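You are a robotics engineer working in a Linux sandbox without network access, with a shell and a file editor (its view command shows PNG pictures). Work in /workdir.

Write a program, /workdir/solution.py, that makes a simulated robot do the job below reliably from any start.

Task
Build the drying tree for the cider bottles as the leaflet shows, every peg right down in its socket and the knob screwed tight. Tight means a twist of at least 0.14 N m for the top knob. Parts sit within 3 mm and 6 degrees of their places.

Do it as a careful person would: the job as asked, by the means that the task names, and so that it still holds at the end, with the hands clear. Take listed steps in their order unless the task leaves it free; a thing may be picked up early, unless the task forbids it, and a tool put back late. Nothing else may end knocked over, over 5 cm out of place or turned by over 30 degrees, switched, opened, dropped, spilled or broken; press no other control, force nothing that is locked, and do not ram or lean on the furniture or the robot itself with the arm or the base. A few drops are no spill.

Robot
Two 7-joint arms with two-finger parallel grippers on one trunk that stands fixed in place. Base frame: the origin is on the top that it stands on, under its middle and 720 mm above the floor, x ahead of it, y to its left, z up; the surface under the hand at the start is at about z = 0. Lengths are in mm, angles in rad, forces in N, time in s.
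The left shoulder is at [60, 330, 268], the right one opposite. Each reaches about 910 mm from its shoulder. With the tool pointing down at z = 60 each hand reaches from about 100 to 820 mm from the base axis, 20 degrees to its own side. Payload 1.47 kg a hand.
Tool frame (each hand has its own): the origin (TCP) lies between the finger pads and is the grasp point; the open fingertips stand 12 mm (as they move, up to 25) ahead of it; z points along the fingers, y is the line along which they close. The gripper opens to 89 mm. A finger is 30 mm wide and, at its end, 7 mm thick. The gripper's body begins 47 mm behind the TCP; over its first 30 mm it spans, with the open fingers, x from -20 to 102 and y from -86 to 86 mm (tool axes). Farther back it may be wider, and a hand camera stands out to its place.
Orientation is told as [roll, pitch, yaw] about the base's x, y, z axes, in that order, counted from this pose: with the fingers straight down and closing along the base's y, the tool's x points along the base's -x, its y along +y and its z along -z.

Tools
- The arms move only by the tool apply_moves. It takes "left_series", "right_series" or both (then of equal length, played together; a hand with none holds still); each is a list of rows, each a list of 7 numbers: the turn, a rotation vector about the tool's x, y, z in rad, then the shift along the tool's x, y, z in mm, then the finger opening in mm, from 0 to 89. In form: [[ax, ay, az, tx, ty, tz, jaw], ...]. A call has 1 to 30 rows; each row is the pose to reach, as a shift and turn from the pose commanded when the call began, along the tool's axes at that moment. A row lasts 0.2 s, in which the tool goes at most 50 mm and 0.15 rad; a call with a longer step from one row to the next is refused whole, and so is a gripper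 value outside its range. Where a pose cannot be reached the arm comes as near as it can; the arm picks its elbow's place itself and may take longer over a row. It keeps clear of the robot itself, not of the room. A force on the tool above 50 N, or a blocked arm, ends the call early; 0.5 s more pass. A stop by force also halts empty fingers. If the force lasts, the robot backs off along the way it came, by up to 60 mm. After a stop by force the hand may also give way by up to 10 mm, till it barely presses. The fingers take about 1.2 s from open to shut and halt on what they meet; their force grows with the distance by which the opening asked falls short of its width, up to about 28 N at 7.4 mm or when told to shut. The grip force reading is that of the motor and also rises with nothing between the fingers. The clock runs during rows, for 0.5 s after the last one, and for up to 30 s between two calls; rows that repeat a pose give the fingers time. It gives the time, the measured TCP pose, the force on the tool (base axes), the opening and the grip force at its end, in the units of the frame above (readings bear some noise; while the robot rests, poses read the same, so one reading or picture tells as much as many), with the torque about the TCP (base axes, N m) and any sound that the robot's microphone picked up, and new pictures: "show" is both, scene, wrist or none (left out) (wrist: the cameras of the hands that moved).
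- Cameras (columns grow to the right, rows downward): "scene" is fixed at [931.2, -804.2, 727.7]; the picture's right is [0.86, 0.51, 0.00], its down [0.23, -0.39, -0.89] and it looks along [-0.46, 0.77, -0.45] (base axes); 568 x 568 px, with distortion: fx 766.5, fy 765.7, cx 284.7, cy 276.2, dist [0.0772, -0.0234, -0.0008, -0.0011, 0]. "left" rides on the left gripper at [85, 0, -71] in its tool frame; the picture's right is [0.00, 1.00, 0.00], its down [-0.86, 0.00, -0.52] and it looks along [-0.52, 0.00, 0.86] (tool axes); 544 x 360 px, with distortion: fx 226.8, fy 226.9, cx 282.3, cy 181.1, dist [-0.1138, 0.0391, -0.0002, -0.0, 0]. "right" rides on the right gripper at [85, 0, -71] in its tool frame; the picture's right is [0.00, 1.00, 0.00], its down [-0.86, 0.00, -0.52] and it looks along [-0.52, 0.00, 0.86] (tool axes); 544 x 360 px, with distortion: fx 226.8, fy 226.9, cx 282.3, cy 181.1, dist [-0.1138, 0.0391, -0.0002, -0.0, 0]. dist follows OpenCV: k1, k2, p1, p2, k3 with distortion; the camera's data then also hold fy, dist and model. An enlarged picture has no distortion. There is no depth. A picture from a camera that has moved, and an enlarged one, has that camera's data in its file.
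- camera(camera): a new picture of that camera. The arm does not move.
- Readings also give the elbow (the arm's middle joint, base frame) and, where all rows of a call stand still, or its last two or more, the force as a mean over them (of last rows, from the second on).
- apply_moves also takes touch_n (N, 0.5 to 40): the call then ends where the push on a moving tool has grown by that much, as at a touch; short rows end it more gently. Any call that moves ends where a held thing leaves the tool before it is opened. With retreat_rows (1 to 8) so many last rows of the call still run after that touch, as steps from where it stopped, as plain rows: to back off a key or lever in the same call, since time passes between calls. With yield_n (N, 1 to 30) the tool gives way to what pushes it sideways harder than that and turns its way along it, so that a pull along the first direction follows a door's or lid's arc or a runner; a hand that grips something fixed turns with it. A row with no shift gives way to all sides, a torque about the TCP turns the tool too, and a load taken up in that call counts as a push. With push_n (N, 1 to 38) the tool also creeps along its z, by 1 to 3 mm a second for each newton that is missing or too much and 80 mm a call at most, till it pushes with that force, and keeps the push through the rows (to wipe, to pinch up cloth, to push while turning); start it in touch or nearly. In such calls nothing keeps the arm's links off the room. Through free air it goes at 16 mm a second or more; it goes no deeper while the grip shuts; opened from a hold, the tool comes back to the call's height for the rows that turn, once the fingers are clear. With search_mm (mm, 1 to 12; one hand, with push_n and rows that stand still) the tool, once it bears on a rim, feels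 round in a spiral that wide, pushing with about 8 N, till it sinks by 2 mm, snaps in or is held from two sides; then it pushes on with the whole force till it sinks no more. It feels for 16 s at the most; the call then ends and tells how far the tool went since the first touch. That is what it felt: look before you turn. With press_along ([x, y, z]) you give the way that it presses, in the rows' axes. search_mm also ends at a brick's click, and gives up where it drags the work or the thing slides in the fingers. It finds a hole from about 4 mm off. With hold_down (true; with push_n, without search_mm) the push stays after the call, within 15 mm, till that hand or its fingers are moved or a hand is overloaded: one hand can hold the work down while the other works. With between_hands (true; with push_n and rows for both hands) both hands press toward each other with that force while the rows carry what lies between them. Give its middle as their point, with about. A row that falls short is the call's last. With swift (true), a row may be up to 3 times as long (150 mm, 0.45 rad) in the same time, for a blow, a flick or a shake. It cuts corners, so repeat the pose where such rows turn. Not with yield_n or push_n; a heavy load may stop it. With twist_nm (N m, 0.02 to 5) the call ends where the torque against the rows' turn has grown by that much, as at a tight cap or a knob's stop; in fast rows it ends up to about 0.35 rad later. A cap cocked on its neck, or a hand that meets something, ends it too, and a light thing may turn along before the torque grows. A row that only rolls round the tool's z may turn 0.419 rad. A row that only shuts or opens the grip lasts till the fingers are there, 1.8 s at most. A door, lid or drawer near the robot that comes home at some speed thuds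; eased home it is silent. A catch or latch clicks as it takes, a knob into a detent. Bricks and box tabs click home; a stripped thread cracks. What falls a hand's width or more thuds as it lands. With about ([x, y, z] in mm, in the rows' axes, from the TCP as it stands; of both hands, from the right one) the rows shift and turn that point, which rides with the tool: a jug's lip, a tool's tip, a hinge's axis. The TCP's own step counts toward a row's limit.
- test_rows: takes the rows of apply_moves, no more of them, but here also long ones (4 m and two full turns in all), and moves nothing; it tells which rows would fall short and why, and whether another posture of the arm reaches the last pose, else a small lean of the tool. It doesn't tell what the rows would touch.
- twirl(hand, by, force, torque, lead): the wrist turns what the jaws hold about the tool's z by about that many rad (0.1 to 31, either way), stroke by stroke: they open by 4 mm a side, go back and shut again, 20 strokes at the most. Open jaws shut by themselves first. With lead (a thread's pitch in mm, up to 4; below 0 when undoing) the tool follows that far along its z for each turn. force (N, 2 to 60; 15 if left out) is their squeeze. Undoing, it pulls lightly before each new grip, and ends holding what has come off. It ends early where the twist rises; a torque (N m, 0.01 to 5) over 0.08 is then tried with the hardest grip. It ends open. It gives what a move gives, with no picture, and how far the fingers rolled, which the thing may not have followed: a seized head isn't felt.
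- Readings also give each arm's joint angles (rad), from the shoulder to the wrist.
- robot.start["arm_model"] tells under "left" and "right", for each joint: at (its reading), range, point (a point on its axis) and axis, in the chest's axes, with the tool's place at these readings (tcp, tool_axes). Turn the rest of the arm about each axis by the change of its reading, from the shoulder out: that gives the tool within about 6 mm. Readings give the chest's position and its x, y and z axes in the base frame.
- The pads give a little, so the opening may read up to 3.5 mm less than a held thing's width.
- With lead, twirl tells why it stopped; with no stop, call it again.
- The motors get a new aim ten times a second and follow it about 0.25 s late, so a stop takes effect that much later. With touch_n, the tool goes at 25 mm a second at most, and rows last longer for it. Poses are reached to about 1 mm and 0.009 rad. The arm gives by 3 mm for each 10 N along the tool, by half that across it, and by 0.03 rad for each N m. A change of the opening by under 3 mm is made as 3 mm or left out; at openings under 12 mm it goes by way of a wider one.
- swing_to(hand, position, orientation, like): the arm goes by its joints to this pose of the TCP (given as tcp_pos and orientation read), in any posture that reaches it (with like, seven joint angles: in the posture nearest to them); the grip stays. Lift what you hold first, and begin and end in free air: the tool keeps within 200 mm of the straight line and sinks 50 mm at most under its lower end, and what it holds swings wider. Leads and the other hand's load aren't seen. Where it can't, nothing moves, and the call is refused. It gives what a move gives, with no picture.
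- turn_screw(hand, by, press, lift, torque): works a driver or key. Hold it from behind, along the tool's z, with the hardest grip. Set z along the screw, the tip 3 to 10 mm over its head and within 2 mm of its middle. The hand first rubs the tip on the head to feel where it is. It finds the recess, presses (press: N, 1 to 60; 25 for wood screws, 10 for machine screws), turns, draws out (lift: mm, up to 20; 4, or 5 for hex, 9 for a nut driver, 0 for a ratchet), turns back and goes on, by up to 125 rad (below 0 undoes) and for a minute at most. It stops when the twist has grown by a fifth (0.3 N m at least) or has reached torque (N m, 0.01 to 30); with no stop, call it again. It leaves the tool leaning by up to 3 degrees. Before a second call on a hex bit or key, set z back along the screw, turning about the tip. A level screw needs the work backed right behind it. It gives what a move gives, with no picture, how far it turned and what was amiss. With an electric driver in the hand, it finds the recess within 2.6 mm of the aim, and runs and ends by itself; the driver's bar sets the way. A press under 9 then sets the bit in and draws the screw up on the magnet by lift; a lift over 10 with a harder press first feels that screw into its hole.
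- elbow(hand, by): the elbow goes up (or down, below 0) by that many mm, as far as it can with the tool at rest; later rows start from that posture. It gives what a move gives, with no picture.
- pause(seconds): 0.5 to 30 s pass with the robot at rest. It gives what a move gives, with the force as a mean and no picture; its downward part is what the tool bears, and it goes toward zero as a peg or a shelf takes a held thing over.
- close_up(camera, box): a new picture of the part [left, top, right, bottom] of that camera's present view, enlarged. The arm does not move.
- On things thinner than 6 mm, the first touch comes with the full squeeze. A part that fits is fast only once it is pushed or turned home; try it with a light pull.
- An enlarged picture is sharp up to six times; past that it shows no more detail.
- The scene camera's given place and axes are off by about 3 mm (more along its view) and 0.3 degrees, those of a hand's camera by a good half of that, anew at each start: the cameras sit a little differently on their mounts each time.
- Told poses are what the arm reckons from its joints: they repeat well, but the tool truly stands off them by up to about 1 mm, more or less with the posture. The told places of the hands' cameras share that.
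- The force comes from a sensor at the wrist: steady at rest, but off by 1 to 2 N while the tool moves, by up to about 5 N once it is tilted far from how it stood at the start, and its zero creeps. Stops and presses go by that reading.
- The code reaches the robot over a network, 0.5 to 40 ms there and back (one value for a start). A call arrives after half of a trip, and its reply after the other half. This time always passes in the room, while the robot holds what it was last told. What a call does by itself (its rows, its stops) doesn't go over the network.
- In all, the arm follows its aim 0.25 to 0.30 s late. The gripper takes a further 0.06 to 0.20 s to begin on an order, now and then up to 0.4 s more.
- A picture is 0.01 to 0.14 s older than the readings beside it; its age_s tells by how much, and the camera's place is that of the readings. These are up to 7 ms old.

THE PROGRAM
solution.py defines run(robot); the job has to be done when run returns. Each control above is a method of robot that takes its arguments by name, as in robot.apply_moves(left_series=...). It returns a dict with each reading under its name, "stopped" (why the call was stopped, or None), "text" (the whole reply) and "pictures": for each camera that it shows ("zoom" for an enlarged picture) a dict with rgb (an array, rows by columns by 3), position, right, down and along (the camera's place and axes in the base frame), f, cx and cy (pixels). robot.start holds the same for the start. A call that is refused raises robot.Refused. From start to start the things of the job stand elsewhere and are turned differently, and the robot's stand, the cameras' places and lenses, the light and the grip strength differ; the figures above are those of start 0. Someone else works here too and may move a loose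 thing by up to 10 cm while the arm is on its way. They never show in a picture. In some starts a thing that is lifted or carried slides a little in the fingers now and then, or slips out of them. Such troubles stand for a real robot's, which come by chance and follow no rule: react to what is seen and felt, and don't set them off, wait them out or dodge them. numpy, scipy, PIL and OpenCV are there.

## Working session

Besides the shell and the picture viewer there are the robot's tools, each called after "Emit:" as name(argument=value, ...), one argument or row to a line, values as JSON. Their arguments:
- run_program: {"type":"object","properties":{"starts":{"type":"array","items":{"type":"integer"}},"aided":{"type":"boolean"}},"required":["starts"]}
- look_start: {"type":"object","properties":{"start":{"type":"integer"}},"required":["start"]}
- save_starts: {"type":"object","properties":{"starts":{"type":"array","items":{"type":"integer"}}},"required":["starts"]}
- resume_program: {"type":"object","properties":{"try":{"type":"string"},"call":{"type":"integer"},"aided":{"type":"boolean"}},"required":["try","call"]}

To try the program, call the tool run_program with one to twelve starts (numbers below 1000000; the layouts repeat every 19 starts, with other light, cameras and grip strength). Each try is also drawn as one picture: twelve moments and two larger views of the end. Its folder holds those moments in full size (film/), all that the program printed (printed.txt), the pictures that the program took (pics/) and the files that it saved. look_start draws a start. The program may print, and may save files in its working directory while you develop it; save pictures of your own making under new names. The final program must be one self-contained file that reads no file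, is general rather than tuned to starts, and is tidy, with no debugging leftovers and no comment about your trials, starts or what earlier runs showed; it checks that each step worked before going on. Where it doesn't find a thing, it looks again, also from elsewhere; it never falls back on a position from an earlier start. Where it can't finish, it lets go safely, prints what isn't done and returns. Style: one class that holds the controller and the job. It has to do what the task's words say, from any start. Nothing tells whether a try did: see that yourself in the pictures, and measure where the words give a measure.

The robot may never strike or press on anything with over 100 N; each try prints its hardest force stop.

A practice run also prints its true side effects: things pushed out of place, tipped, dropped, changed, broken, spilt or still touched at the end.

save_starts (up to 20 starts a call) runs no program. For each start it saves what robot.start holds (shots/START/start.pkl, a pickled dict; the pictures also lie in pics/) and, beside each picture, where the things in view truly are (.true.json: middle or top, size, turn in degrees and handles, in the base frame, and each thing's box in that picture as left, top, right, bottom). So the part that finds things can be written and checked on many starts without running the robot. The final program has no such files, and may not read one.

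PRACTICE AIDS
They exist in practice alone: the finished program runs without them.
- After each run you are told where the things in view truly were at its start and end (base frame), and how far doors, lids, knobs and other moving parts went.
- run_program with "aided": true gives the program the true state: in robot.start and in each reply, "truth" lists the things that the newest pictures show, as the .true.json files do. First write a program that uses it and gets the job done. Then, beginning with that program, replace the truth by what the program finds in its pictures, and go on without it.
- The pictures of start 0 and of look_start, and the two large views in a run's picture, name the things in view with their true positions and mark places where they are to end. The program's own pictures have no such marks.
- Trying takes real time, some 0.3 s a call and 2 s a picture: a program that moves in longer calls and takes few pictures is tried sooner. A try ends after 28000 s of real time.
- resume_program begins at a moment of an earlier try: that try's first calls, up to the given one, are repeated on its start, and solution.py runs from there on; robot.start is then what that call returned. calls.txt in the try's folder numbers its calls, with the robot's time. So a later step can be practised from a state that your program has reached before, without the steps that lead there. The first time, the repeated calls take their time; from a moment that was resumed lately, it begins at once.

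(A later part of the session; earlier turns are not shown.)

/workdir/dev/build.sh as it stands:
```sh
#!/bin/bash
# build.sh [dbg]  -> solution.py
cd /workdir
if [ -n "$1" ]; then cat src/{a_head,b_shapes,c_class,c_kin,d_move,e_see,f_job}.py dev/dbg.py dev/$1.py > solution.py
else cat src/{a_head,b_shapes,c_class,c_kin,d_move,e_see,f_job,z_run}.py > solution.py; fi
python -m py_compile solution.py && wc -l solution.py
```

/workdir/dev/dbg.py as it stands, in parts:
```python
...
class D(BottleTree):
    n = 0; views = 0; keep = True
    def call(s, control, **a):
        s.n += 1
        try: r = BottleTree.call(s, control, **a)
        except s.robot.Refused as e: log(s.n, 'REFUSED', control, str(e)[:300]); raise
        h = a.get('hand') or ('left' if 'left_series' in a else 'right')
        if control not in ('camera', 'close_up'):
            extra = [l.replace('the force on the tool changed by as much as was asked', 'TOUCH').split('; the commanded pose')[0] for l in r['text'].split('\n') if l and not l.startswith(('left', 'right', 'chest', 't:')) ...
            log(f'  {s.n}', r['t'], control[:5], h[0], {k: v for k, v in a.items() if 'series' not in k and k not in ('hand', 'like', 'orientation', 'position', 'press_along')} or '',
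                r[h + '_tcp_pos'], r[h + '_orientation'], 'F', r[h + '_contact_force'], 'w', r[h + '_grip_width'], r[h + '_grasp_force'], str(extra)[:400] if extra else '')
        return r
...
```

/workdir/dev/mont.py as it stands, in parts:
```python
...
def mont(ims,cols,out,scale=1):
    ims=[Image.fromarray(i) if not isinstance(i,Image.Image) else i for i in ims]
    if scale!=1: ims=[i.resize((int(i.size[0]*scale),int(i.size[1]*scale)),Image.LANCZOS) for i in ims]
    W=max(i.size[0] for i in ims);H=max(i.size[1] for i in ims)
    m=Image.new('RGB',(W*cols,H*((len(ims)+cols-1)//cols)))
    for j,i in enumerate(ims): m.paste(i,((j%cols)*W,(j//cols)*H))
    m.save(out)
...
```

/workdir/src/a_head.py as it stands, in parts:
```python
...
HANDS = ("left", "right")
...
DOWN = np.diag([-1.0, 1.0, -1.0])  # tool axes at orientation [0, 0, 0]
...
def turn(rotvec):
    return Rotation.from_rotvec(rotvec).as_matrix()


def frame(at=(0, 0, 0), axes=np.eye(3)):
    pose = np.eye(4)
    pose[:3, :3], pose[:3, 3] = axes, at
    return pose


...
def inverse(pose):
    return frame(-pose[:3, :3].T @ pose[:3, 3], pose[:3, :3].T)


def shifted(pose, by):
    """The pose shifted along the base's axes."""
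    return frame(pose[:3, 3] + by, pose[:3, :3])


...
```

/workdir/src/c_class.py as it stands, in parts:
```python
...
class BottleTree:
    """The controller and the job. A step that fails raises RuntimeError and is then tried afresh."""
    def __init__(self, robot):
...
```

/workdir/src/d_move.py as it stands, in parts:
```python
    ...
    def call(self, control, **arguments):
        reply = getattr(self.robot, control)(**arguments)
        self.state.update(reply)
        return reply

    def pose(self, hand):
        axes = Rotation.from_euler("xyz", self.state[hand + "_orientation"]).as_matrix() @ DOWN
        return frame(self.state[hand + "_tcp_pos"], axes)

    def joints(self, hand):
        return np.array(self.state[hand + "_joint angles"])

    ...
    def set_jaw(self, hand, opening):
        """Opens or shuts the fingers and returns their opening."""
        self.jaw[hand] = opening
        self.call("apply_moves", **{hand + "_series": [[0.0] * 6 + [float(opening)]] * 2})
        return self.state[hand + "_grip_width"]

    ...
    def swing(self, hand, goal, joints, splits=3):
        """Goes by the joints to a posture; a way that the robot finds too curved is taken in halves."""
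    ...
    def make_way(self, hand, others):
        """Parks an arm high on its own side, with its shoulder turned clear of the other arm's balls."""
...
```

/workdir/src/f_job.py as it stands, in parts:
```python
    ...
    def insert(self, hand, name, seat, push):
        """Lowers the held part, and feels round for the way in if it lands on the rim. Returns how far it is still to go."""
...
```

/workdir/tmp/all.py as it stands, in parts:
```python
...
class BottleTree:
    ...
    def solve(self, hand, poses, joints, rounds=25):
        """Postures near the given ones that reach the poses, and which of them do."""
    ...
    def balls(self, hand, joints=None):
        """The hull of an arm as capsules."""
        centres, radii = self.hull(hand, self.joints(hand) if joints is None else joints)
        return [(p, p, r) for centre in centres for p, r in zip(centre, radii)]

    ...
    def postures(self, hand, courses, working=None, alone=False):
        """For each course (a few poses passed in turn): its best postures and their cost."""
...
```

Emit:
run_program(
  starts=[2,13,10,18],
  aided=true,
)

```text
start 2: the program ran to its end; ended at 847 s after 455 calls; force stops 0; side effects: none; picture: runs/013_start2/film.png
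truly, at the start (base frame, mm): drip dish middle [342.0, 107.0, 35.0], turned -143.0 degrees; red tier middle [294.0, -175.0, 68.0], turned -69.0 degrees; green tier middle [653.0, 153.0, 63.0], turned 165.0 degrees; bottle peg middle [150.0, -130.0, 66.0], turned 54.0 degrees; bottle peg middle [180.0, -88.0, 66.0], turned 54.0 degrees; bottle peg middle [211.0, -46.0, 66.0], turned 54.0 degrees; bottle peg middle [108.0, -99.0, 66.0], turned 54.0 degrees; bottle peg middle [138.0, -57.0, 66.0], turned 54.0 degrees; bottle peg middle [169.0, -15.0, 66.0], turned 54.0 degrees; bottle peg middle [523.0, 243.0, 66.0], turned 25.0 degrees; bottle peg middle [570.0, 266.0, 66.0], turned 25.0 degrees; bottle peg middle [617.0, 288.0, 66.0], turned 25.0 degrees; bottle peg middle [501.0, 290.0, 66.0], turned 25.0 degrees; bottle peg middle [548.0, 313.0, 66.0], turned 25.0 degrees; bottle peg middle [595.0, 335.0, 66.0], turned 25.0 degrees; top knob middle [695.0, 367.0, 18.0], turned 76.0 degrees
truly, at the end (base frame, mm): drip dish middle [342.0, 107.0, 35.0], turned -143.0 degrees; red tier middle [342.0, 107.0, 118.0], turned -23.0 degrees; green tier middle [341.0, 107.0, 228.0], turned 126.0 degrees; bottle peg middle [368.0, 168.0, 235.0], turned 145.0 degrees; bottle peg middle [334.0, 171.0, 121.0], turned 162.0 degrees; bottle peg middle [381.0, 54.0, 235.0], turned 61.0 degrees; bottle peg middle [276.0, 99.0, 235.0], turned 78.0 degrees; bottle peg middle [400.0, 82.0, 121.0], turned 122.0 degrees; bottle peg middle [283.0, 132.0, 121.0], turned 67.0 degrees; bottle peg middle [349.0, 43.0, 121.0], turned -19.0 degrees; bottle peg middle [394.0, 145.0, 121.0], turned 38.0 degrees; bottle peg middle [303.0, 160.0, 235.0], turned 58.0 degrees; bottle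 peg middle [407.0, 114.0, 235.0], turned 6.0 degrees; bottle peg middle [315.0, 47.0, 235.0], turned -49.0 degrees; bottle peg middle [288.0, 68.0, 120.0], turned -59.0 degrees; top knob middle [341.0, 107.0, 298.0], turned 36.0 degrees
calls 455 t 847.4 cpu 73

start 13: the program crashed; ended at 397 s after 250 calls; force stops 0; side effects: none; picture: runs/013_start13/film.png
truly, at the start (base frame, mm): drip dish middle [257.0, 291.0, 35.0], turned -90.0 degrees; red tier middle [464.0, 33.0, 68.0], turned 18.0 degrees; green tier middle [483.0, 465.0, 63.0], turned 91.0 degrees; bottle peg middle [258.0, -56.0, 66.0], turned 106.0 degrees; bottle peg middle [244.0, -6.0, 66.0], turned 106.0 degrees; bottle peg middle [230.0, 44.0, 66.0], turned 106.0 degrees; bottle peg middle [208.0, -70.0, 66.0], turned 106.0 degrees; bottle peg middle [194.0, -20.0, 66.0], turned 106.0 degrees; bottle peg middle [180.0, 31.0, 66.0], turned 106.0 degrees; bottle peg middle [249.0, 483.0, 66.0], turned 86.0 degrees; bottle peg middle [252.0, 535.0, 66.0], turned 86.0 degrees; bottle peg middle [256.0, 587.0, 66.0], turned 86.0 degrees; bottle peg middle [197.0, 486.0, 66.0], turned 86.0 degrees; bottle peg middle [201.0, 538.0, 66.0], turned 86.0 degrees; bottle peg middle [204.0, 590.0, 66.0], turned 86.0 degrees; top knob middle [464.0, 570.0, 18.0], turned 101.0 degrees
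truly, at the end (base frame, mm): drip dish middle [257.0, 291.0, 35.0], turned -90.0 degrees; red tier middle [257.0, 291.0, 118.0], turned 88.0 degrees; green tier middle [483.0, 465.0, 63.0], turned 91.0 degrees; bottle peg middle [258.0, -56.0, 66.0], turned 106.0 degrees; bottle peg middle [244.0, -6.0, 66.0], turned 106.0 degrees; bottle peg middle [230.0, 44.0, 66.0], turned 106.0 degrees; bottle peg middle [208.0, -70.0, 66.0], turned 106.0 degrees; bottle peg middle [311.0, 256.0, 121.0], turned 149.0 degrees; bottle peg middle [201.0, 260.0, 121.0], turned 93.0 degrees; bottle peg middle [202.0, 324.0, 121.0], turned 148.0 degrees; bottle peg middle [256.0, 226.0, 121.0], turned -27.0 degrees; bottle peg middle [256.0, 587.0, 66.0], turned 86.0 degrees; bottle peg middle [197.0, 486.0, 66.0], turned 86.0 degrees; bottle peg middle [313.0, 321.0, 122.0], turned 63.0 degrees; bottle peg middle [259.0, 355.0, 121.0], turned 90.0 degrees; top knob middle [464.0, 570.0, 18.0], turned 101.0 degrees
Setback: the left hand did not get through (out of reach)
Setback: the peg 8 does not go into its place
Traceback (most recent call last):
  File "solution.py", line 1234, in run
    try: j.build()
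         ~~~~~~~^^
  File "solution.py", line 1170, in build
    if not self.attempt(*step):
           ~~~~~~~~~~~~^^^^^^^
  File "solution.py", line 1159, in attempt
    step(*arguments)
    ~~~~^^^^^^^^^^^^
  File "solution.py", line 1225, in g
    try: r = f(s, *a, **k)
             ~^^^^^^^^^^^^
  File "solution.py", line 1069, in put_peg
    peg, k, hand = self.next_peg(tier)
                   ~~~~~~~~~~~~~^^^^^^
  File "solution.py", line 1132, in next_peg
    i, j = max(pairs, key=lambda pair: cost[(slice(None), *pair)].min())
           ~~~^^^^^^^^^^^^^^^^^^^^^^^^^^^^^^^^^^^^^^^^^^^^^^^^^^^^^^^^^^
ValueError: max() iterable argument is empty

start 10: the program crashed; ended at 920 s after 486 calls; force stops 0; side effects: none; picture: runs/013_start10/film.png
truly, at the start (base frame, mm): drip dish middle [426.0, 75.0, 35.0], turned -129.0 degrees; red tier middle [316.0, -134.0, 68.0], turned 65.0 degrees; green tier middle [696.0, 185.0, 63.0], turned 71.0 degrees; bottle peg middle [142.0, -79.0, 66.0], turned 35.0 degrees; bottle peg middle [185.0, -49.0, 66.0], turned 35.0 degrees; bottle peg middle [228.0, -20.0, 66.0], turned 35.0 degrees; bottle peg middle [113.0, -37.0, 66.0], turned 35.0 degrees; bottle peg middle [155.0, -7.0, 66.0], turned 35.0 degrees; bottle peg middle [198.0, 23.0, 66.0], turned 35.0 degrees; bottle peg middle [602.0, 280.0, 66.0], turned 54.0 degrees; bottle peg middle [632.0, 322.0, 66.0], turned 54.0 degrees; bottle peg middle [663.0, 364.0, 66.0], turned 54.0 degrees; bottle peg middle [560.0, 310.0, 66.0], turned 54.0 degrees; bottle peg middle [590.0, 353.0, 66.0], turned 54.0 degrees; bottle peg middle [621.0, 395.0, 66.0], turned 54.0 degrees; top knob middle [800.0, 264.0, 18.0], turned 17.0 degrees
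truly, at the end (base frame, mm): drip dish middle [426.0, 76.0, 35.0], turned -129.0 degrees; red tier middle [426.0, 75.0, 118.0], turned 111.0 degrees; green tier middle [426.0, 76.0, 228.0], turned 81.0 degrees; bottle peg middle [364.0, 53.0, 235.0], turned 50.0 degrees; bottle peg middle [403.0, 135.0, 121.0], turned 76.0 degrees; bottle peg middle [478.0, 34.0, 235.0], turned -28.0 degrees; bottle peg middle [436.0, 141.0, 235.0], turned 92.0 degrees; bottle peg middle [376.0, 118.0, 235.0], turned 44.0 degrees; bottle peg middle [363.0, 85.0, 121.0], turned 81.0 degrees; bottle peg middle [386.0, 25.0, 121.0], turned -14.0 degrees; bottle peg middle [467.0, 125.0, 121.0], turned 51.0 degrees; bottle peg middle [490.0, 65.0, 121.0], turned -8.0 degrees; bottle peg middle [416.0, 11.0, 235.0], turned -9.0 degrees; bottle peg middle [449.0, 15.0, 121.0], turned 112.0 degrees; bottle peg middle [487.0, 98.0, 236.0], turned 83.0 degrees; top knob middle [426.0, 76.0, 298.0], turned 21.0 degrees
Setback: the left hand did not get through (out of reach)
Setback: the left hand did not get through (out of reach)
Traceback (most recent call last):
  File "solution.py", line 1234, in run
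    try: j.build()
         ~~~~~~~^^
  File "solution.py", line 1170, in build
    if not self.attempt(*step):
           ~~~~~~~~~~~~^^^^^^^
  File "solution.py", line 1159, in attempt
    step(*arguments)
    ~~~~^^^^^^^^^^^^
  File "solution.py", line 1225, in g
    try: r = f(s, *a, **k)
             ~^^^^^^^^^^^^
  File "solution.py", line 1069, in put_peg
    peg, k, hand = self.next_peg(tier)
                   ~~~~~~~~~~~~~^^^^^^
  File "solution.py", line 1129, in next_peg
    cost = (taking[:, :, None] + np.swapaxes(putting, 0, 1)[:, None]).min(3)
                                 ~~~~~~~~~~~^^^^^^^^^^^^^^^
numpy.exceptions.AxisError: axis2: axis 1 is out of bounds for array of dimension 1

start 18: the program crashed; ended at 375 s after 232 calls; force stops 0; side effects: none; picture: runs/013_start18/film.png
truly, at the start (base frame, mm): drip dish middle [428.0, 28.0, 35.0], turned -11.0 degrees; red tier middle [273.0, -261.0, 68.0], turned 43.0 degrees; green tier middle [654.0, 158.0, 63.0], turned -124.0 degrees; bottle peg middle [106.0, -169.0, 66.0], turned 37.0 degrees; bottle peg middle [147.0, -138.0, 66.0], turned 37.0 degrees; bottle peg middle [189.0, -107.0, 66.0], turned 37.0 degrees; bottle peg middle [75.0, -128.0, 66.0], turned 37.0 degrees; bottle peg middle [116.0, -96.0, 66.0], turned 37.0 degrees; bottle peg middle [158.0, -65.0, 66.0], turned 37.0 degrees; bottle peg middle [471.0, 326.0, 66.0], turned 40.0 degrees; bottle peg middle [510.0, 360.0, 66.0], turned 40.0 degrees; bottle peg middle [550.0, 393.0, 66.0], turned 40.0 degrees; bottle peg middle [437.0, 366.0, 66.0], turned 40.0 degrees; bottle peg middle [477.0, 399.0, 66.0], turned 40.0 degrees; bottle peg middle [516.0, 433.0, 66.0], turned 40.0 degrees; top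 knob middle [673.0, 349.0, 18.0], turned 73.0 degrees
truly, at the end (base frame, mm): drip dish middle [428.0, 28.0, 35.0], turned -11.0 degrees; red tier middle [428.0, 28.0, 118.0], turned 51.0 degrees; green tier middle [654.0, 158.0, 63.0], turned -124.0 degrees; bottle peg middle [491.0, 19.0, 121.0], turned 171.0 degrees; bottle peg middle [148.0, -138.0, 66.0], turned 37.0 degrees; bottle peg middle [189.0, -107.0, 66.0], turned 37.0 degrees; bottle peg middle [75.0, -128.0, 66.0], turned 37.0 degrees; bottle peg middle [116.0, -97.0, 66.0], turned 37.0 degrees; bottle peg middle [451.0, -32.0, 121.0], turned -35.0 degrees; bottle peg middle [404.0, 87.0, 121.0], turned 47.0 degrees; bottle peg middle [388.0, -22.0, 121.0], turned -40.0 degrees; bottle peg middle [365.0, 38.0, 121.0], turned -73.0 degrees; bottle peg middle [467.0, 79.0, 121.0], turned 19.0 degrees; bottle peg middle [476.0, 398.0, 66.0], turned 40.0 degrees; bottle peg middle [516.0, 432.0, 66.0], turned 40.0 degrees; top knob middle [673.0, 349.0, 18.0], turned 73.0 degrees
Setback: the left hand did not get through (out of reach)
Traceback (most recent call last):
  File "solution.py", line 1234, in run
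    try: j.build()
         ~~~~~~~^^
  File "solution.py", line 1170, in build
    if not self.attempt(*step):
           ~~~~~~~~~~~~^^^^^^^
  File "solution.py", line 1159, in attempt
    step(*arguments)
    ~~~~^^^^^^^^^^^^
  File "solution.py", line 1225, in g
    try: r = f(s, *a, **k)
             ~^^^^^^^^^^^^
  File "solution.py", line 1069, in put_peg
    peg, k, hand = self.next_peg(tier)
                   ~~~~~~~~~~~~~^^^^^^
  File "solution.py", line 1132, in next_peg
    i, j = max(pairs, key=lambda pair: cost[(slice(None), *pair)].min())
           ~~~^^^^^^^^^^^^^^^^^^^^^^^^^^^^^^^^^^^^^^^^^^^^^^^^^^^^^^^^^^
ValueError: max() iterable argument is empty
```

```bash
cd /workdir; for s in 13 10 18; do echo == $s; grep -B7 -m3 "FAIL in \(press_home\|bring\|fetch\|insert\|release\)" runs/013_start$s/log.txt | cut -c1-330; done
```

```text
== 13
87 t=119.4 lower left peg 5 12
  88 124.2 apply l {'touch_n': 12} [179.7, 335.7, 158.3] [0.564, -0.398, -2.956] F [-1.2, 0.6, 2.6] w 11.9 22.1 ['stopped in row 21 (left hand): TOUCH']
  short 0.7
  short 0.7
  89 125.5 apply l  [178.7, 335.6, 157.2] [0.564, -0.396, -2.957] F [-0.4, 0.5, 1.2] w 24.5 0.1 
89 t=125.5 press_home left peg 5 -0.8028906255245438 0.6603980596496903
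  90 126.5 apply l  [158.7, 325.9, 158.7] [0.564, -0.405, -2.956] F [-0.3, 0.5, 1.1] w 24.5 0.1 
90 FAIL in press_home: the left hand did not get through (out of reach)
--
  232 measure red True share 0.91 [256.92 288.84  50.18] yaw 89.6 moved [ 0.26 -0.37  0.16] err [-0.29 -1.15 -0.32] yaw -0.4 tilt 0.2/0
  233 354.4 apply l  [356.1, 233.4, 185.7] [-0.358, -0.592, -3.026] F [0.7, 1.2, 0.3] w 11.9 21.8 
233 t=354.4 insert left peg 8 12
233 t=354.4 lower left peg 8 12
  234 357.1 apply l {'touch_n': 12} [352.8, 237.1, 177.1] [-0.358, -0.592, -3.026] F [0.9, 1.2, 0.6] w 11.9 21.7 ['stopped in row 11 (left hand): TOUCH']
  short 25.7
  235 374.2 apply l {'push_n': 12, 'search_mm': 4} [349.3, 236.8, 178.5] [-0.337, -0.59, -3.051] F [5.3, -2.9, 4.1] w 11.9 22.4 ['the left tool went since the first touch: [-3.1, -0.2, 1.1]']
235 FAIL in insert: the peg 8 does not go into its place
== 10
349 t=701.9 press_home left peg 5 0.2967365893035613 0
  350 702.7 apply l  [518.5, 99.0, 260.7] [0.296, -0.239, 2.955] F [-0.6, 0.9, 0.1] w 23.7 0.0 
  351 705.2 apply l {'touch_n': 10} [506.8, 96.1, 242.7] [0.298, -0.234, 2.956] F [3.3, 1.7, 6.0] w 23.7 0.1 
  352 707.8 apply l {'push_n': 38} [504.1, 96.9, 240.7] [0.302, -0.216, 2.967] F [17.7, 7.5, 32.7] w 23.7 0.0 
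  353 709.2 apply l  [505.6, 94.9, 239.5] [0.297, -0.239, 2.95] F [10.8, 5.4, 21.0] w 23.7 0.0 
  354 710.3 apply l {'touch_n': 2.5} [505.0, 95.3, 239.9] [0.297, -0.237, 2.95] F [11.4, 5.7, 21.5] w 23.7 0.0 
  355 711.7 apply l  [522.0, 112.4, 305.8] [0.295, -0.253, 2.951] F [-0.3, 0.5, 0.0] w 23.7 0.1 
355 FAIL in press_home: the left hand did not get through (out of reach)
--
  479 909.5 apply l  [414.5, 4.4, 250.0] [-0.338, -0.509, 2.025] F [-2.2, -10.2, 18.9] w 23.7 0.1 
  480 910.9 apply l {'touch_n': 2.5} [415.2, 4.4, 252.4] [-0.337, -0.517, 2.028] F [-1.4, -1.4, 3.6] w 23.7 0.1 ['stopped in row 5 (left hand): TOUCH']
  481 912.4 apply l {'touch_n': 10} [414.9, 2.2, 252.1] [-0.342, -0.513, 2.026] F [-1.1, -1.1, 3.2] w 23.7 0.0 ['stopped in row 5 (left hand): TOUCH']
  482 914.9 apply l {'push_n': 38} [416.6, 6.6, 244.2] [-0.344, -0.48, 2.012] F [-4.3, -18.3, 32.2] w 23.7 0.1 
  483 916.1 apply l  [414.8, 7.2, 244.6] [-0.335, -0.513, 2.024] F [-3.1, -12.0, 23.0] w 23.7 0.1 
  484 917.5 apply l {'touch_n': 2.5} [415.8, 7.1, 244.3] [-0.344, -0.511, 2.025] F [-3.1, -12.9, 24.2] w 23.7 0.0 
  485 918.8 apply l  [408.1, -33.0, 300.4] [-0.338, -0.536, 2.037] F [-1.0, 0.9, 0.0] w 23.7 0.0 
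485 FAIL in press_home: the left hand did not get through (out of reach)
== 18
228 t=365.5 lower left peg 2 12
  229 370.4 apply l {'touch_n': 12} [371.1, -42.0, 158.5] [-0.332, -0.496, 1.485] F [-4.7, -3.5, 8.7] w 12.0 27.6 
  short 1.3
  short 1.3
  230 372.2 apply l  [370.9, -41.9, 158.5] [-0.332, -0.497, 1.484] F [-0.3, 0.1, -0.1] w 23.7 0.0 
230 t=372.2 press_home left peg 2 0.015023736061879532 1.3473604572241555
  231 373.0 apply l  [375.2, -36.3, 148.3] [-0.33, -0.506, 1.492] F [-0.3, -0.1, -0.4] w 23.7 0.1 
231 FAIL in press_home: the left hand did not get through (out of reach)
```

View /workdir/runs/013_start2/film.png

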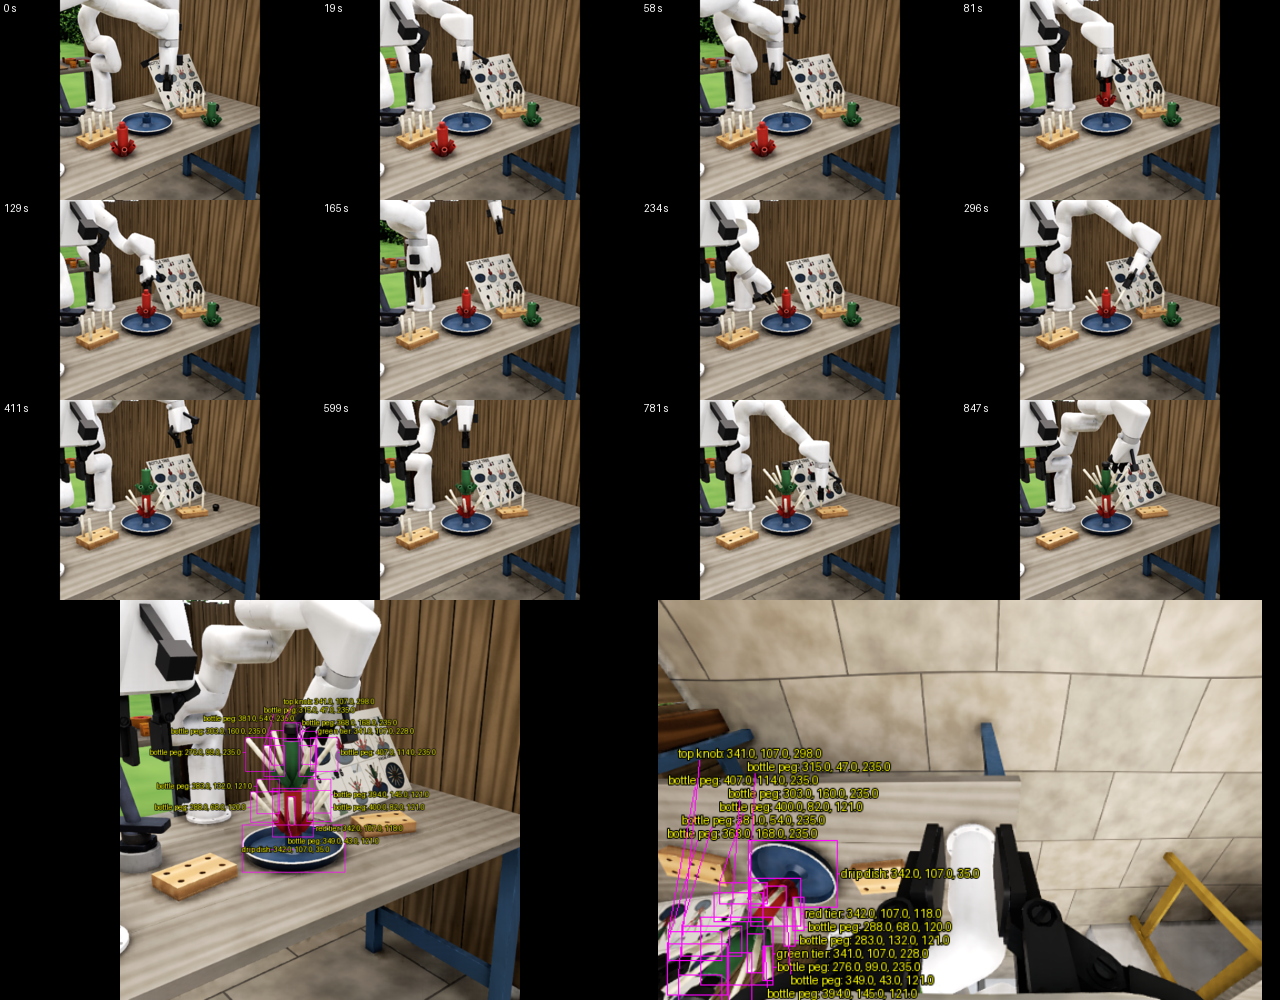

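```bash
cd /workdir && sed -n '/^2[01][0-9] t=.* put_peg peg 8\|^2[01][0-9] t=.* put_peg/,$p' runs/013_start13/log.txt | cut -c1-230 | head -64; grep -n "^ *90\b" runs/013_start13/calls.txt | cut -c1-600
```

```text
210 t=325.8 put_peg red
210 t=325.8 fetch left peg 8 0.0
  211 331.1 apply l  [362.1, 349.2, 201.7] [-0.002, -0.598, -2.627] F [0.0, 0.6, 1.0] w 35.7 0.1 
  212 332.6 swing l  [440.2, 238.7, 257.0] [-0.115, -0.159, -3.117] F [-0.3, 0.4, -0.3] w 35.7 0.0 
  213 333.9 swing l  [349.9, 145.2, 218.0] [-0.058, -0.288, 2.796] F [-0.1, 1.1, -0.2] w 35.7 0.1 
  214 335.3 swing l  [193.0, -20.2, 195.8] [0.002, 0.002, 2.367] F [0.0, 0.3, 0.0] w 35.7 0.0 
  travel left cost 1.6 posture off 0.05
  215 336.2 apply l  [194.6, -19.8, 195.9] [0.0, 0.002, 2.358] F [-0.1, 0.3, 0.0] w 35.7 0.1 
  216 measure rack 1 True share 0.92 [218.26 -13.76  -0.08] yaw -74.4 moved [-0.55 -0.65 -0.06] 
  216 lean peg 8 share 0.80 err [-0.75 -0.76 -0.1 ] yaw  tilt 0.1/0
  217 337.6 apply l  [192.8, -20.1, 155.9] [-0.002, -0.003, 2.37] F [-0.2, 0.0, -0.1] w 35.7 0.0 
  218 measure rack 1 True share 0.95 [218.7  -13.76  -0.16] yaw -74.4 moved [ 0.44 -0.01 -0.09] 
  218 lean peg 8 share 0.71 err [-0.31 -0.73 -0.17] yaw  tilt 0.1/0
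  219 338.5 apply l  [194.2, -20.3, 151.4] [0.004, 0.004, 2.365] F [-0.3, 0.6, -0.1] w 35.7 0.1 
  220 341.0 apply l {'touch_n': 6} [193.4, -21.3, 110.6] [0.0, 0.0, 2.367] F [-0.2, 0.0, -0.1] w 35.7 0.0 
  221 342.6 apply l  [193.4, -21.2, 110.6] [0.0, 0.0, 2.367] F [0.2, 0.3, 0.0] w 11.9 22.2 
  222 343.9 apply l  [193.1, -21.0, 146.1] [0.0, 0.0, 2.367] F [-0.2, 0.1, -0.3] w 11.9 22.2 
  223 345.4 apply l  [193.1, -21.3, 250.8] [0.0, 0.0, 2.367] F [-0.2, 0.1, -0.4] w 11.9 22.2 
223 t=345.4 bring left peg 8 red
  224 346.6 swing l  [249.4, 9.3, 299.7] [0.052, -0.035, 2.653] F [-0.3, 0.2, -0.2] w 11.9 21.8 
  225 347.8 swing l  [327.5, 121.7, 240.4] [-0.19, -0.31, 3.066] F [0.1, 0.5, -0.1] w 11.9 21.9 
  226 349.0 swing l  [366.6, 225.9, 209.7] [-0.344, -0.519, -3.055] F [0.7, 1.2, 0.0] w 11.9 21.7 
  travel left cost 0.9 posture off 0.13
  227 349.9 apply l  [365.5, 225.7, 208.7] [-0.333, -0.527, -3.06] F [0.5, 1.0, -0.2] w 11.9 21.9 
  228 load peg 8 True shares [0.63 0.78] slid [2.08 0.17 2.13] [-0.25 -2.76 -0.03] err [-1.15 -0.25 -2.58] yaw  tilt 37.5/35
  228 measure red True share 0.89 [256.81 289.04  50.42] yaw 89.6 moved [-0.5  -0.59  0.33] err [-0.27 -1.03 -0.08] yaw -0.4 tilt 0.1/0
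  229 351.4 apply l  [351.5, 232.1, 190.7] [-0.337, -0.471, -3.077] F [0.6, 1.1, 0.1] w 11.9 22.0 
  230 load peg 8 True shares [0.67 0.8 ] slid [-6.78  0.26 -1.03] [ 0.01  6.87 -0.03] err [-1.19 -0.85 -1.14] yaw  tilt 29.1/33
  230 measure red True share 0.92 [256.66 289.21  50.03] yaw 89.6 moved [-0.15  0.17 -0.39] err [-0.46 -0.82 -0.47] yaw -0.4 tilt 0.1/0
  231 353.0 apply l  [356.3, 233.5, 185.7] [-0.358, -0.592, -3.025] F [0.7, 1.0, 0.0] w 11.9 22.0 
  232 load peg 8 True shares [0.63 0.67] slid [-0.81  0.05  0.21] [-0.1   0.7   0.03] err [-1.71 -1.27 -0.16] yaw  tilt 34.5/39
  232 measure red True share 0.91 [256.92 288.84  50.18] yaw 89.6 moved [ 0.26 -0.37  0.16] err [-0.29 -1.15 -0.32] yaw -0.4 tilt 0.2/0
  233 354.4 apply l  [356.1, 233.4, 185.7] [-0.358, -0.592, -3.026] F [0.7, 1.2, 0.3] w 11.9 21.8 
233 t=354.4 insert left peg 8 12
233 t=354.4 lower left peg 8 12
  234 357.1 apply l {'touch_n': 12} [352.8, 237.1, 177.1] [-0.358, -0.592, -3.026] F [0.9, 1.2, 0.6] w 11.9 21.7 ['stopped in row 11 (left hand): TOUCH']
  short 25.7
  235 374.2 apply l {'push_n': 12, 'search_mm': 4} [349.3, 236.8, 178.5] [-0.337, -0.59, -3.051] F [5.3, -2.9, 4.1] w 11.9 22.4 ['the left tool went since the first touch: [-3.1, -0.2, 1.1]']
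235 FAIL in insert: the peg 8 does not go into its place
235 FAIL in put_peg: the peg 8 does not go into its place
  236 375.5 apply l  [363.2, 227.9, 206.5] [-0.358, -0.534, -3.051] F [0.5, 1.2, 0.0] w 11.9 21.6 
236 t=375.5 find
236 t=375.5 put_peg red
236 t=375.5 bring left peg 8 red
  237 376.5 swing l  [370.2, 225.6, 207.8] [-0.361, -0.597, -3.021] F [0.3, 1.3, 0.0] w 11.9 21.6 
  travel left cost 0.9 posture off 0.03
  238 377.5 apply l  [370.1, 225.9, 208.0] [-0.36, -0.597, -3.03] F [0.3, 1.3, 0.1] w 11.9 21.6 
  239 load peg 8 True shares [0.49 0.78] slid [ 3.94  0.43 -1.69] [ 0.11 -5.27 -0.02] err [-1.11 -1.61 -0.09] yaw  tilt 39.5/40
  239 measure red True share 0.90 [256.95 289.32  50.06] yaw 87.4 moved [ 0.03  0.49 -0.12] err [-0.18 -1.65 -0.44] yaw 0.4 tilt 0.1/0
  240 378.8 apply l  [350.8, 231.6, 186.2] [-0.34, -0.517, -3.098] F [0.4, 1.2, -0.1] w 11.9 22.1 
  241 load peg 8 True shares [0.78 0.75] slid [ 0.2  -0.35 -0.09] [-0.05 -0.02  0.01] err [-0.7  -0.6   0.07] yaw  tilt 35.1/35
  241 measure red True share 0.93 [257.32 289.46  50.28] yaw 87.4 moved [0.36 0.13 0.22] err [ 0.17 -1.54 -0.22] yaw 0.4 tilt 0.1/0
  242 380.1 apply l  [350.9, 230.2, 186.2] [-0.34, -0.508, -3.098] F [0.5, 1.3, -0.1] w 11.9 21.5 
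242 t=380.1 insert left peg 8 12
242 t=380.1 lower left peg 8 12
  243 385.3 apply l {'touch_n': 12} [333.5, 242.3, 156.0] [-0.339, -0.504, -3.098] F [3.2, -1.5, 7.9] w 11.9 21.6 
  short -0.8
  short -0.8
  244 387.0 apply l  [333.3, 242.4, 156.1] [-0.339, -0.506, -3.098] F [0.4, 1.2, 0.0] w 23.4 0.0 
244 t=387.0 press_home left peg 8 0.007194240968125678 0
  245 387.8 apply l  [327.6, 244.7, 149.6] [-0.337, -0.515, -3.106] F [0.5, 1.3, 0.4] w 23.4 0.1 
  246 390.3 apply l {'touch_n': 10} [318.9, 250.9, 131.0] [-0.333, -0.508, -3.101] F [3.9, -1.4, 7.0] w 23.4 0.0 
  247 392.8 apply l {'push_n': 38} [321.7, 250.5, 128.3] [-0.321, -0.482, -3.108] F [18.8, -9.8, 31.4] w 23.4 0.0 
  248 394.0 apply l  [316.6, 251.1, 132.0] [-0.339, -0.516, -3.095] F [13.8, -6.2, 21.8] w 23.4 0.0 
90:90 126.5 s apply_moves
```

```bash
cd /workdir/runs/013_start13 && python - <<'E'
import sys; sys.path.insert(0,'/workdir/dev'); from mont import mont
from PIL import Image
ims=[Image.open(f'v{n}_peg8.jpg') for n in (228,230,232,239,241)]
print([i.size for i in ims])
mont([i.crop((i.size[0]//2-190,0,i.size[0]//2+190,i.size[1])) for i in ims],5,'/workdir/tmp/m.png')
E
```

```text
[(1088, 716), (1088, 716), (1088, 716), (1088, 716), (1088, 716)]
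```

View /workdir/tmp/m.png

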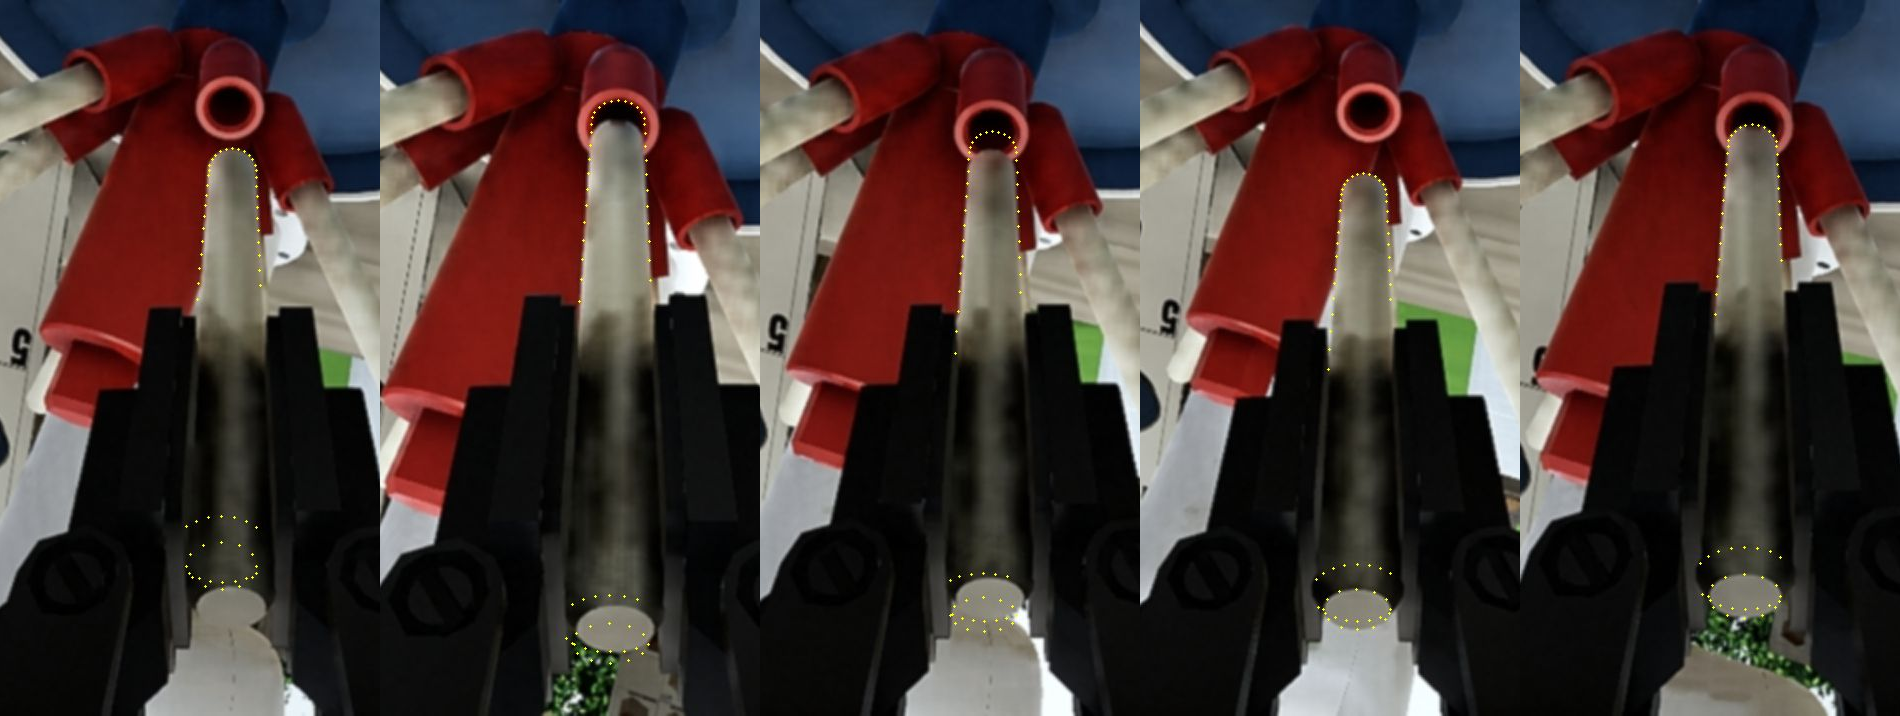

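```bash
cd /workdir && cat > dev/x1.py <<'E'
def run(robot):
    j = D(robot); h='left'; j.jaw[h]=24
    print(j.joints(h), j.arms[h]['limits'].T)
    P=j.pose(h); goal=shifted(P,np.array([146.4,321.7,158.9])-P[:3,3]); d=(inverse(P)@goal)[:3,3]
    rows=[[0,0,0,*(d*k/6).tolist(),24] for k in range(1,7)]
    r=robot.test_rows(left_series=rows); print({k:v for k,v in r.items() if k!='pictures'})
    r=j.call('apply_moves',left_series=rows,show='scene'); print([l for l in r['text'].split('\n') if not l.startswith(('right','chest'))])
E
dev/build.sh x1
```

```text
1238 solution.py
```

Emit:
resume_program(
  try="013_start13",
  call=89,
)

```text
start 13: the program crashed; ended at 126 s after 0 calls; force stops 0; side effects: none; picture: runs/014_start13/film.png
truly, at the start (base frame, mm): drip dish middle [257.0, 291.0, 35.0], turned -90.0 degrees; red tier middle [464.0, 33.0, 68.0], turned 18.0 degrees; green tier middle [483.0, 465.0, 63.0], turned 91.0 degrees; bottle peg middle [258.0, -56.0, 66.0], turned 106.0 degrees; bottle peg middle [244.0, -6.0, 66.0], turned 106.0 degrees; bottle peg middle [230.0, 44.0, 66.0], turned 106.0 degrees; bottle peg middle [208.0, -70.0, 66.0], turned 106.0 degrees; bottle peg middle [194.0, -20.0, 66.0], turned 106.0 degrees; bottle peg middle [180.0, 31.0, 66.0], turned 106.0 degrees; bottle peg middle [249.0, 483.0, 66.0], turned 86.0 degrees; bottle peg middle [252.0, 535.0, 66.0], turned 86.0 degrees; bottle peg middle [256.0, 587.0, 66.0], turned 86.0 degrees; bottle peg middle [197.0, 486.0, 66.0], turned 86.0 degrees; bottle peg middle [201.0, 538.0, 66.0], turned 86.0 degrees; bottle peg middle [204.0, 590.0, 66.0], turned 86.0 degrees; top knob middle [464.0, 570.0, 18.0], turned 101.0 degrees
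truly, at the end (base frame, mm): drip dish middle [257.0, 291.0, 35.0], turned -90.0 degrees; red tier middle [257.0, 291.0, 118.0], turned 90.0 degrees; green tier middle [483.0, 465.0, 63.0], turned 91.0 degrees; bottle peg middle [258.0, -56.0, 66.0], turned 106.0 degrees; bottle peg middle [244.0, -6.0, 66.0], turned 106.0 degrees; bottle peg middle [230.0, 44.0, 66.0], turned 106.0 degrees; bottle peg middle [208.0, -70.0, 66.0], turned 106.0 degrees; bottle peg middle [194.0, -20.0, 66.0], turned 106.0 degrees; bottle peg middle [180.0, 31.0, 66.0], turned 106.0 degrees; bottle peg middle [201.0, 322.0, 121.0], turned 150.0 degrees; bottle peg middle [252.0, 535.0, 66.0], turned 86.0 degrees; bottle peg middle [256.0, 587.0, 66.0], turned 86.0 degrees; bottle peg middle [197.0, 486.0, 66.0], turned 86.0 degrees; bottle peg middle [201.0, 538.0, 66.0], turned 86.0 degrees; bottle peg middle [204.0, 590.0, 66.0], turned 86.0 degrees; top knob middle [464.0, 570.0, 18.0], turned 101.0 degrees
Traceback (most recent call last):
  File "solution.py", line 1233, in run
    j = D(robot); h='left'; j.jaw[h]=24
  File "solution.py", line 447, in __init__
    self.lens = {hand: (self.view(hand, robot.start["pictures"][hand]), self.pose(hand)) for hand in HANDS}
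                                        ~~~~~~~~~~~~~~~~~~~~~~~^^^^^^
KeyError: 'left'
```

```bash
cd /workdir && python - <<'E'
p='dev/dbg.py'; s=open(p).read()
s=s.replace('''    def call(s, control''','''    def __init__(s, robot, state=None):
        if 'left' not in robot.start['pictures'] or 'right' not in robot.start['pictures']:
            robot.start['pictures'] = {h: robot.camera(camera=h)['pictures'][h] for h in HANDS}
        BottleTree.__init__(s, robot)
        if state: s.__dict__.update(pickle.load(open('/workdir/runs/' + state, 'rb')))
    def call(s, control''',1)
open(p,'w').write(s)
E
dev/build.sh x1; ls -la --time-style=full-iso runs/013_*/log.txt runs/013_*/state044.pkl runs/012_*/log.txt
```

```text
1243 solution.py
-rw-r--r-- 1 agent agent 31448 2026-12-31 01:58:01.294823687 +0000 runs/012_start2/log.txt
-rw-r--r-- 1 agent agent 63195 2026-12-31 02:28:44.125597235 +0000 runs/013_start10/log.txt
-rw-r--r-- 1 agent agent 32628 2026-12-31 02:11:14.324251311 +0000 runs/013_start13/log.txt
-rw-r--r-- 1 agent agent 29947 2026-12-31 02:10:09.957453733 +0000 runs/013_start18/log.txt
-rw-r--r-- 1 agent agent 59321 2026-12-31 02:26:43.344591177 +0000 runs/013_start2/log.txt
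-rw-r--r-- 1 agent agent  4876 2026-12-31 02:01:05.745083189 +0000 runs/013_start2/state044.pkl
```

Emit:
resume_program(
  try="013_start13",
  call=89,
)

```text
start 13: the program ran to its end; ended at 127 s after 4 calls; force stops 0; side effects: none; picture: runs/015_start13/film.png
truly, at the start (base frame, mm): drip dish middle [257.0, 291.0, 35.0], turned -90.0 degrees; red tier middle [464.0, 33.0, 68.0], turned 18.0 degrees; green tier middle [483.0, 465.0, 63.0], turned 91.0 degrees; bottle peg middle [258.0, -56.0, 66.0], turned 106.0 degrees; bottle peg middle [244.0, -6.0, 66.0], turned 106.0 degrees; bottle peg middle [230.0, 44.0, 66.0], turned 106.0 degrees; bottle peg middle [208.0, -70.0, 66.0], turned 106.0 degrees; bottle peg middle [194.0, -20.0, 66.0], turned 106.0 degrees; bottle peg middle [180.0, 31.0, 66.0], turned 106.0 degrees; bottle peg middle [249.0, 483.0, 66.0], turned 86.0 degrees; bottle peg middle [252.0, 535.0, 66.0], turned 86.0 degrees; bottle peg middle [256.0, 587.0, 66.0], turned 86.0 degrees; bottle peg middle [197.0, 486.0, 66.0], turned 86.0 degrees; bottle peg middle [201.0, 538.0, 66.0], turned 86.0 degrees; bottle peg middle [204.0, 590.0, 66.0], turned 86.0 degrees; top knob middle [464.0, 570.0, 18.0], turned 101.0 degrees
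truly, at the end (base frame, mm): drip dish middle [257.0, 291.0, 35.0], turned -90.0 degrees; red tier middle [257.0, 291.0, 118.0], turned 90.0 degrees; green tier middle [483.0, 465.0, 63.0], turned 91.0 degrees; bottle peg middle [258.0, -56.0, 66.0], turned 106.0 degrees; bottle peg middle [244.0, -6.0, 66.0], turned 106.0 degrees; bottle peg middle [230.0, 44.0, 66.0], turned 106.0 degrees; bottle peg middle [208.0, -70.0, 66.0], turned 106.0 degrees; bottle peg middle [194.0, -20.0, 66.0], turned 106.0 degrees; bottle peg middle [180.0, 31.0, 66.0], turned 106.0 degrees; bottle peg middle [201.0, 322.0, 121.0], turned 150.0 degrees; bottle peg middle [252.0, 535.0, 66.0], turned 86.0 degrees; bottle peg middle [256.0, 587.0, 66.0], turned 86.0 degrees; bottle peg middle [197.0, 486.0, 66.0], turned 86.0 degrees; bottle peg middle [201.0, 538.0, 66.0], turned 86.0 degrees; bottle peg middle [204.0, 590.0, 66.0], turned 86.0 degrees; top knob middle [464.0, 570.0, 18.0], turned 101.0 degrees
[-0.79 -0.75  0.08  2.9   0.33  1.62 -0.55] [[-3.05 -2.02 -3.05 -0.05 -3.05 -1.66 -3.05]
 [ 3.05  2.06  3.05  3.16  3.05  3.11  3.05]]
{'stopped': None, 'text': "left hand would fall short: row 5, 6 (row 5: the arm would meet the robot's body; short by 8.0 mm and 0.0 rad; no clear posture reaches the last pose from here)", 'left hand would fall short': "row 5, 6 (row 5: the arm would meet the robot's body; short by 8.0 mm and 0.0 rad; no clear posture reaches the last pose from here)"}
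['t: 127.1', 'left_tcp_pos: [159.5, 327.1, 158.7]', 'left_orientation: [0.563, -0.396, -2.956]', 'left_contact_force: [-0.4, 0.2, 1.2]', 'left_moment: [0.06, -0.09, 0.04]', 'left_grip_width: 24.5', 'left_grasp_force: 0.0', 'left_joint angles: [-0.805, -0.86, 0.052, 2.951, 0.302, 1.681, -0.548]', 'left_elbow: [-67.9, 193.0, 499.0]', "left hand out of reach, approached as far as the arm can: row 5 (row 5: the arm would meet the robot's body; short by 8.0 mm and 0.0 rad)", "left joints allow a turn about the tool's z of: [1.047, 0.0]"]
```

```bash
cd /workdir && cat > dev/x2.py <<'E'
import re
def run(robot):
    j = D(robot); rng = np.random.default_rng(1); out = []
    for n in j.missing: pass
    for h in HANDS:
        o = HANDS[h == 'left']; sg = 1 if h == 'left' else -1
        j.at_work = o; j.make_way(o, j.balls(h)); j.set_jaw(h, 30)
        for yaw in np.arange(4) * np.pi / 2:
            P = frame((380, 150 * sg, 330), turn(Z * yaw) @ DOWN); j.ground['dish'] = frame((380, 150 * sg, 0))
            q, c = j.postures(h, [[P]]); j.swing(h, P, q[0, 0]); P = j.pose(h)
            for k in range(36):
                tgt = [(100, 330 * sg), (100, 330 * sg), (0, 0), (60, -330 * sg)][k % 4] + rng.normal(size=2) * (20, 60)
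                G = frame((*tgt, rng.uniform(90, 300)), turn([*rng.normal(size=2) * .4, 0]) @ turn(Z * (yaw + rng.uniform(-.8, .8))) @ DOWN)
                st = inverse(P) @ G; sh, sp = st[:3, 3], Rotation.from_matrix(st[:3, :3]).as_rotvec()
                S = np.arange(1, 31) / 30; rows = [[*(min(1, 2 * s) * sp).tolist(), *(s * sh).tolist(), 30] for s in S]
                t = robot.test_rows(**{h + '_series': rows})['text']
                m = re.search(r'\(row (\d+): ([^;]*); short by ([\d.]+)', t)
                q = j.joints(h)[None]; Q = []
                for r in rows: q, ok = j.solve(h, (P @ frame(r[3:6], turn(r[:3])))[None], q, 6); Q.append(q[0])
                out.append(dict(h=h, Q=np.array(Q), text=t, m=m and m.groups(), other=j.joints(o), step=np.linalg.norm(sh) / 30))
    pickle.dump(out, open('tr.pkl', 'wb'))
E
dev/build.sh x2
```

```text
1257 solution.py
```

Emit:
run_program(
  starts=[13],
)

```text
start 13: the program ran to its end; ended at 50 s after 300 calls; force stops 0; side effects: none; picture: runs/016_start13/film.png
truly, at the start (base frame, mm): drip dish middle [257.0, 291.0, 35.0], turned -90.0 degrees; red tier middle [464.0, 33.0, 68.0], turned 18.0 degrees; green tier middle [483.0, 465.0, 63.0], turned 91.0 degrees; bottle peg middle [258.0, -56.0, 66.0], turned 106.0 degrees; bottle peg middle [244.0, -6.0, 66.0], turned 106.0 degrees; bottle peg middle [230.0, 44.0, 66.0], turned 106.0 degrees; bottle peg middle [208.0, -70.0, 66.0], turned 106.0 degrees; bottle peg middle [194.0, -20.0, 66.0], turned 106.0 degrees; bottle peg middle [180.0, 31.0, 66.0], turned 106.0 degrees; bottle peg middle [249.0, 483.0, 66.0], turned 86.0 degrees; bottle peg middle [252.0, 535.0, 66.0], turned 86.0 degrees; bottle peg middle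 [256.0, 587.0, 66.0], turned 86.0 degrees; bottle peg middle [197.0, 486.0, 66.0], turned 86.0 degrees; bottle peg middle [201.0, 538.0, 66.0], turned 86.0 degrees; bottle peg middle [204.0, 590.0, 66.0], turned 86.0 degrees; top knob middle [464.0, 570.0, 18.0], turned 101.0 degrees
truly, at the end (base frame, mm): drip dish middle [257.0, 291.0, 35.0], turned -90.0 degrees; red tier middle [464.0, 33.0, 68.0], turned 18.0 degrees; green tier middle [483.0, 465.0, 63.0], turned 91.0 degrees; bottle peg middle [258.0, -56.0, 66.0], turned 106.0 degrees; bottle peg middle [244.0, -6.0, 66.0], turned 106.0 degrees; bottle peg middle [230.0, 44.0, 66.0], turned 106.0 degrees; bottle peg middle [208.0, -70.0, 66.0], turned 106.0 degrees; bottle peg middle [194.0, -20.0, 66.0], turned 106.0 degrees; bottle peg middle [180.0, 31.0, 66.0], turned 106.0 degrees; bottle peg middle [249.0, 483.0, 66.0], turned 86.0 degrees; bottle peg middle [252.0, 535.0, 66.0], turned 86.0 degrees; bottle peg middle [256.0, 587.0, 66.0], turned 86.0 degrees; bottle peg middle [197.0, 486.0, 66.0], turned 86.0 degrees; bottle peg middle [201.0, 538.0, 66.0], turned 86.0 degrees; bottle peg middle [204.0, 590.0, 66.0], turned 86.0 degrees; top knob middle [464.0, 570.0, 18.0], turned 101.0 degrees
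```

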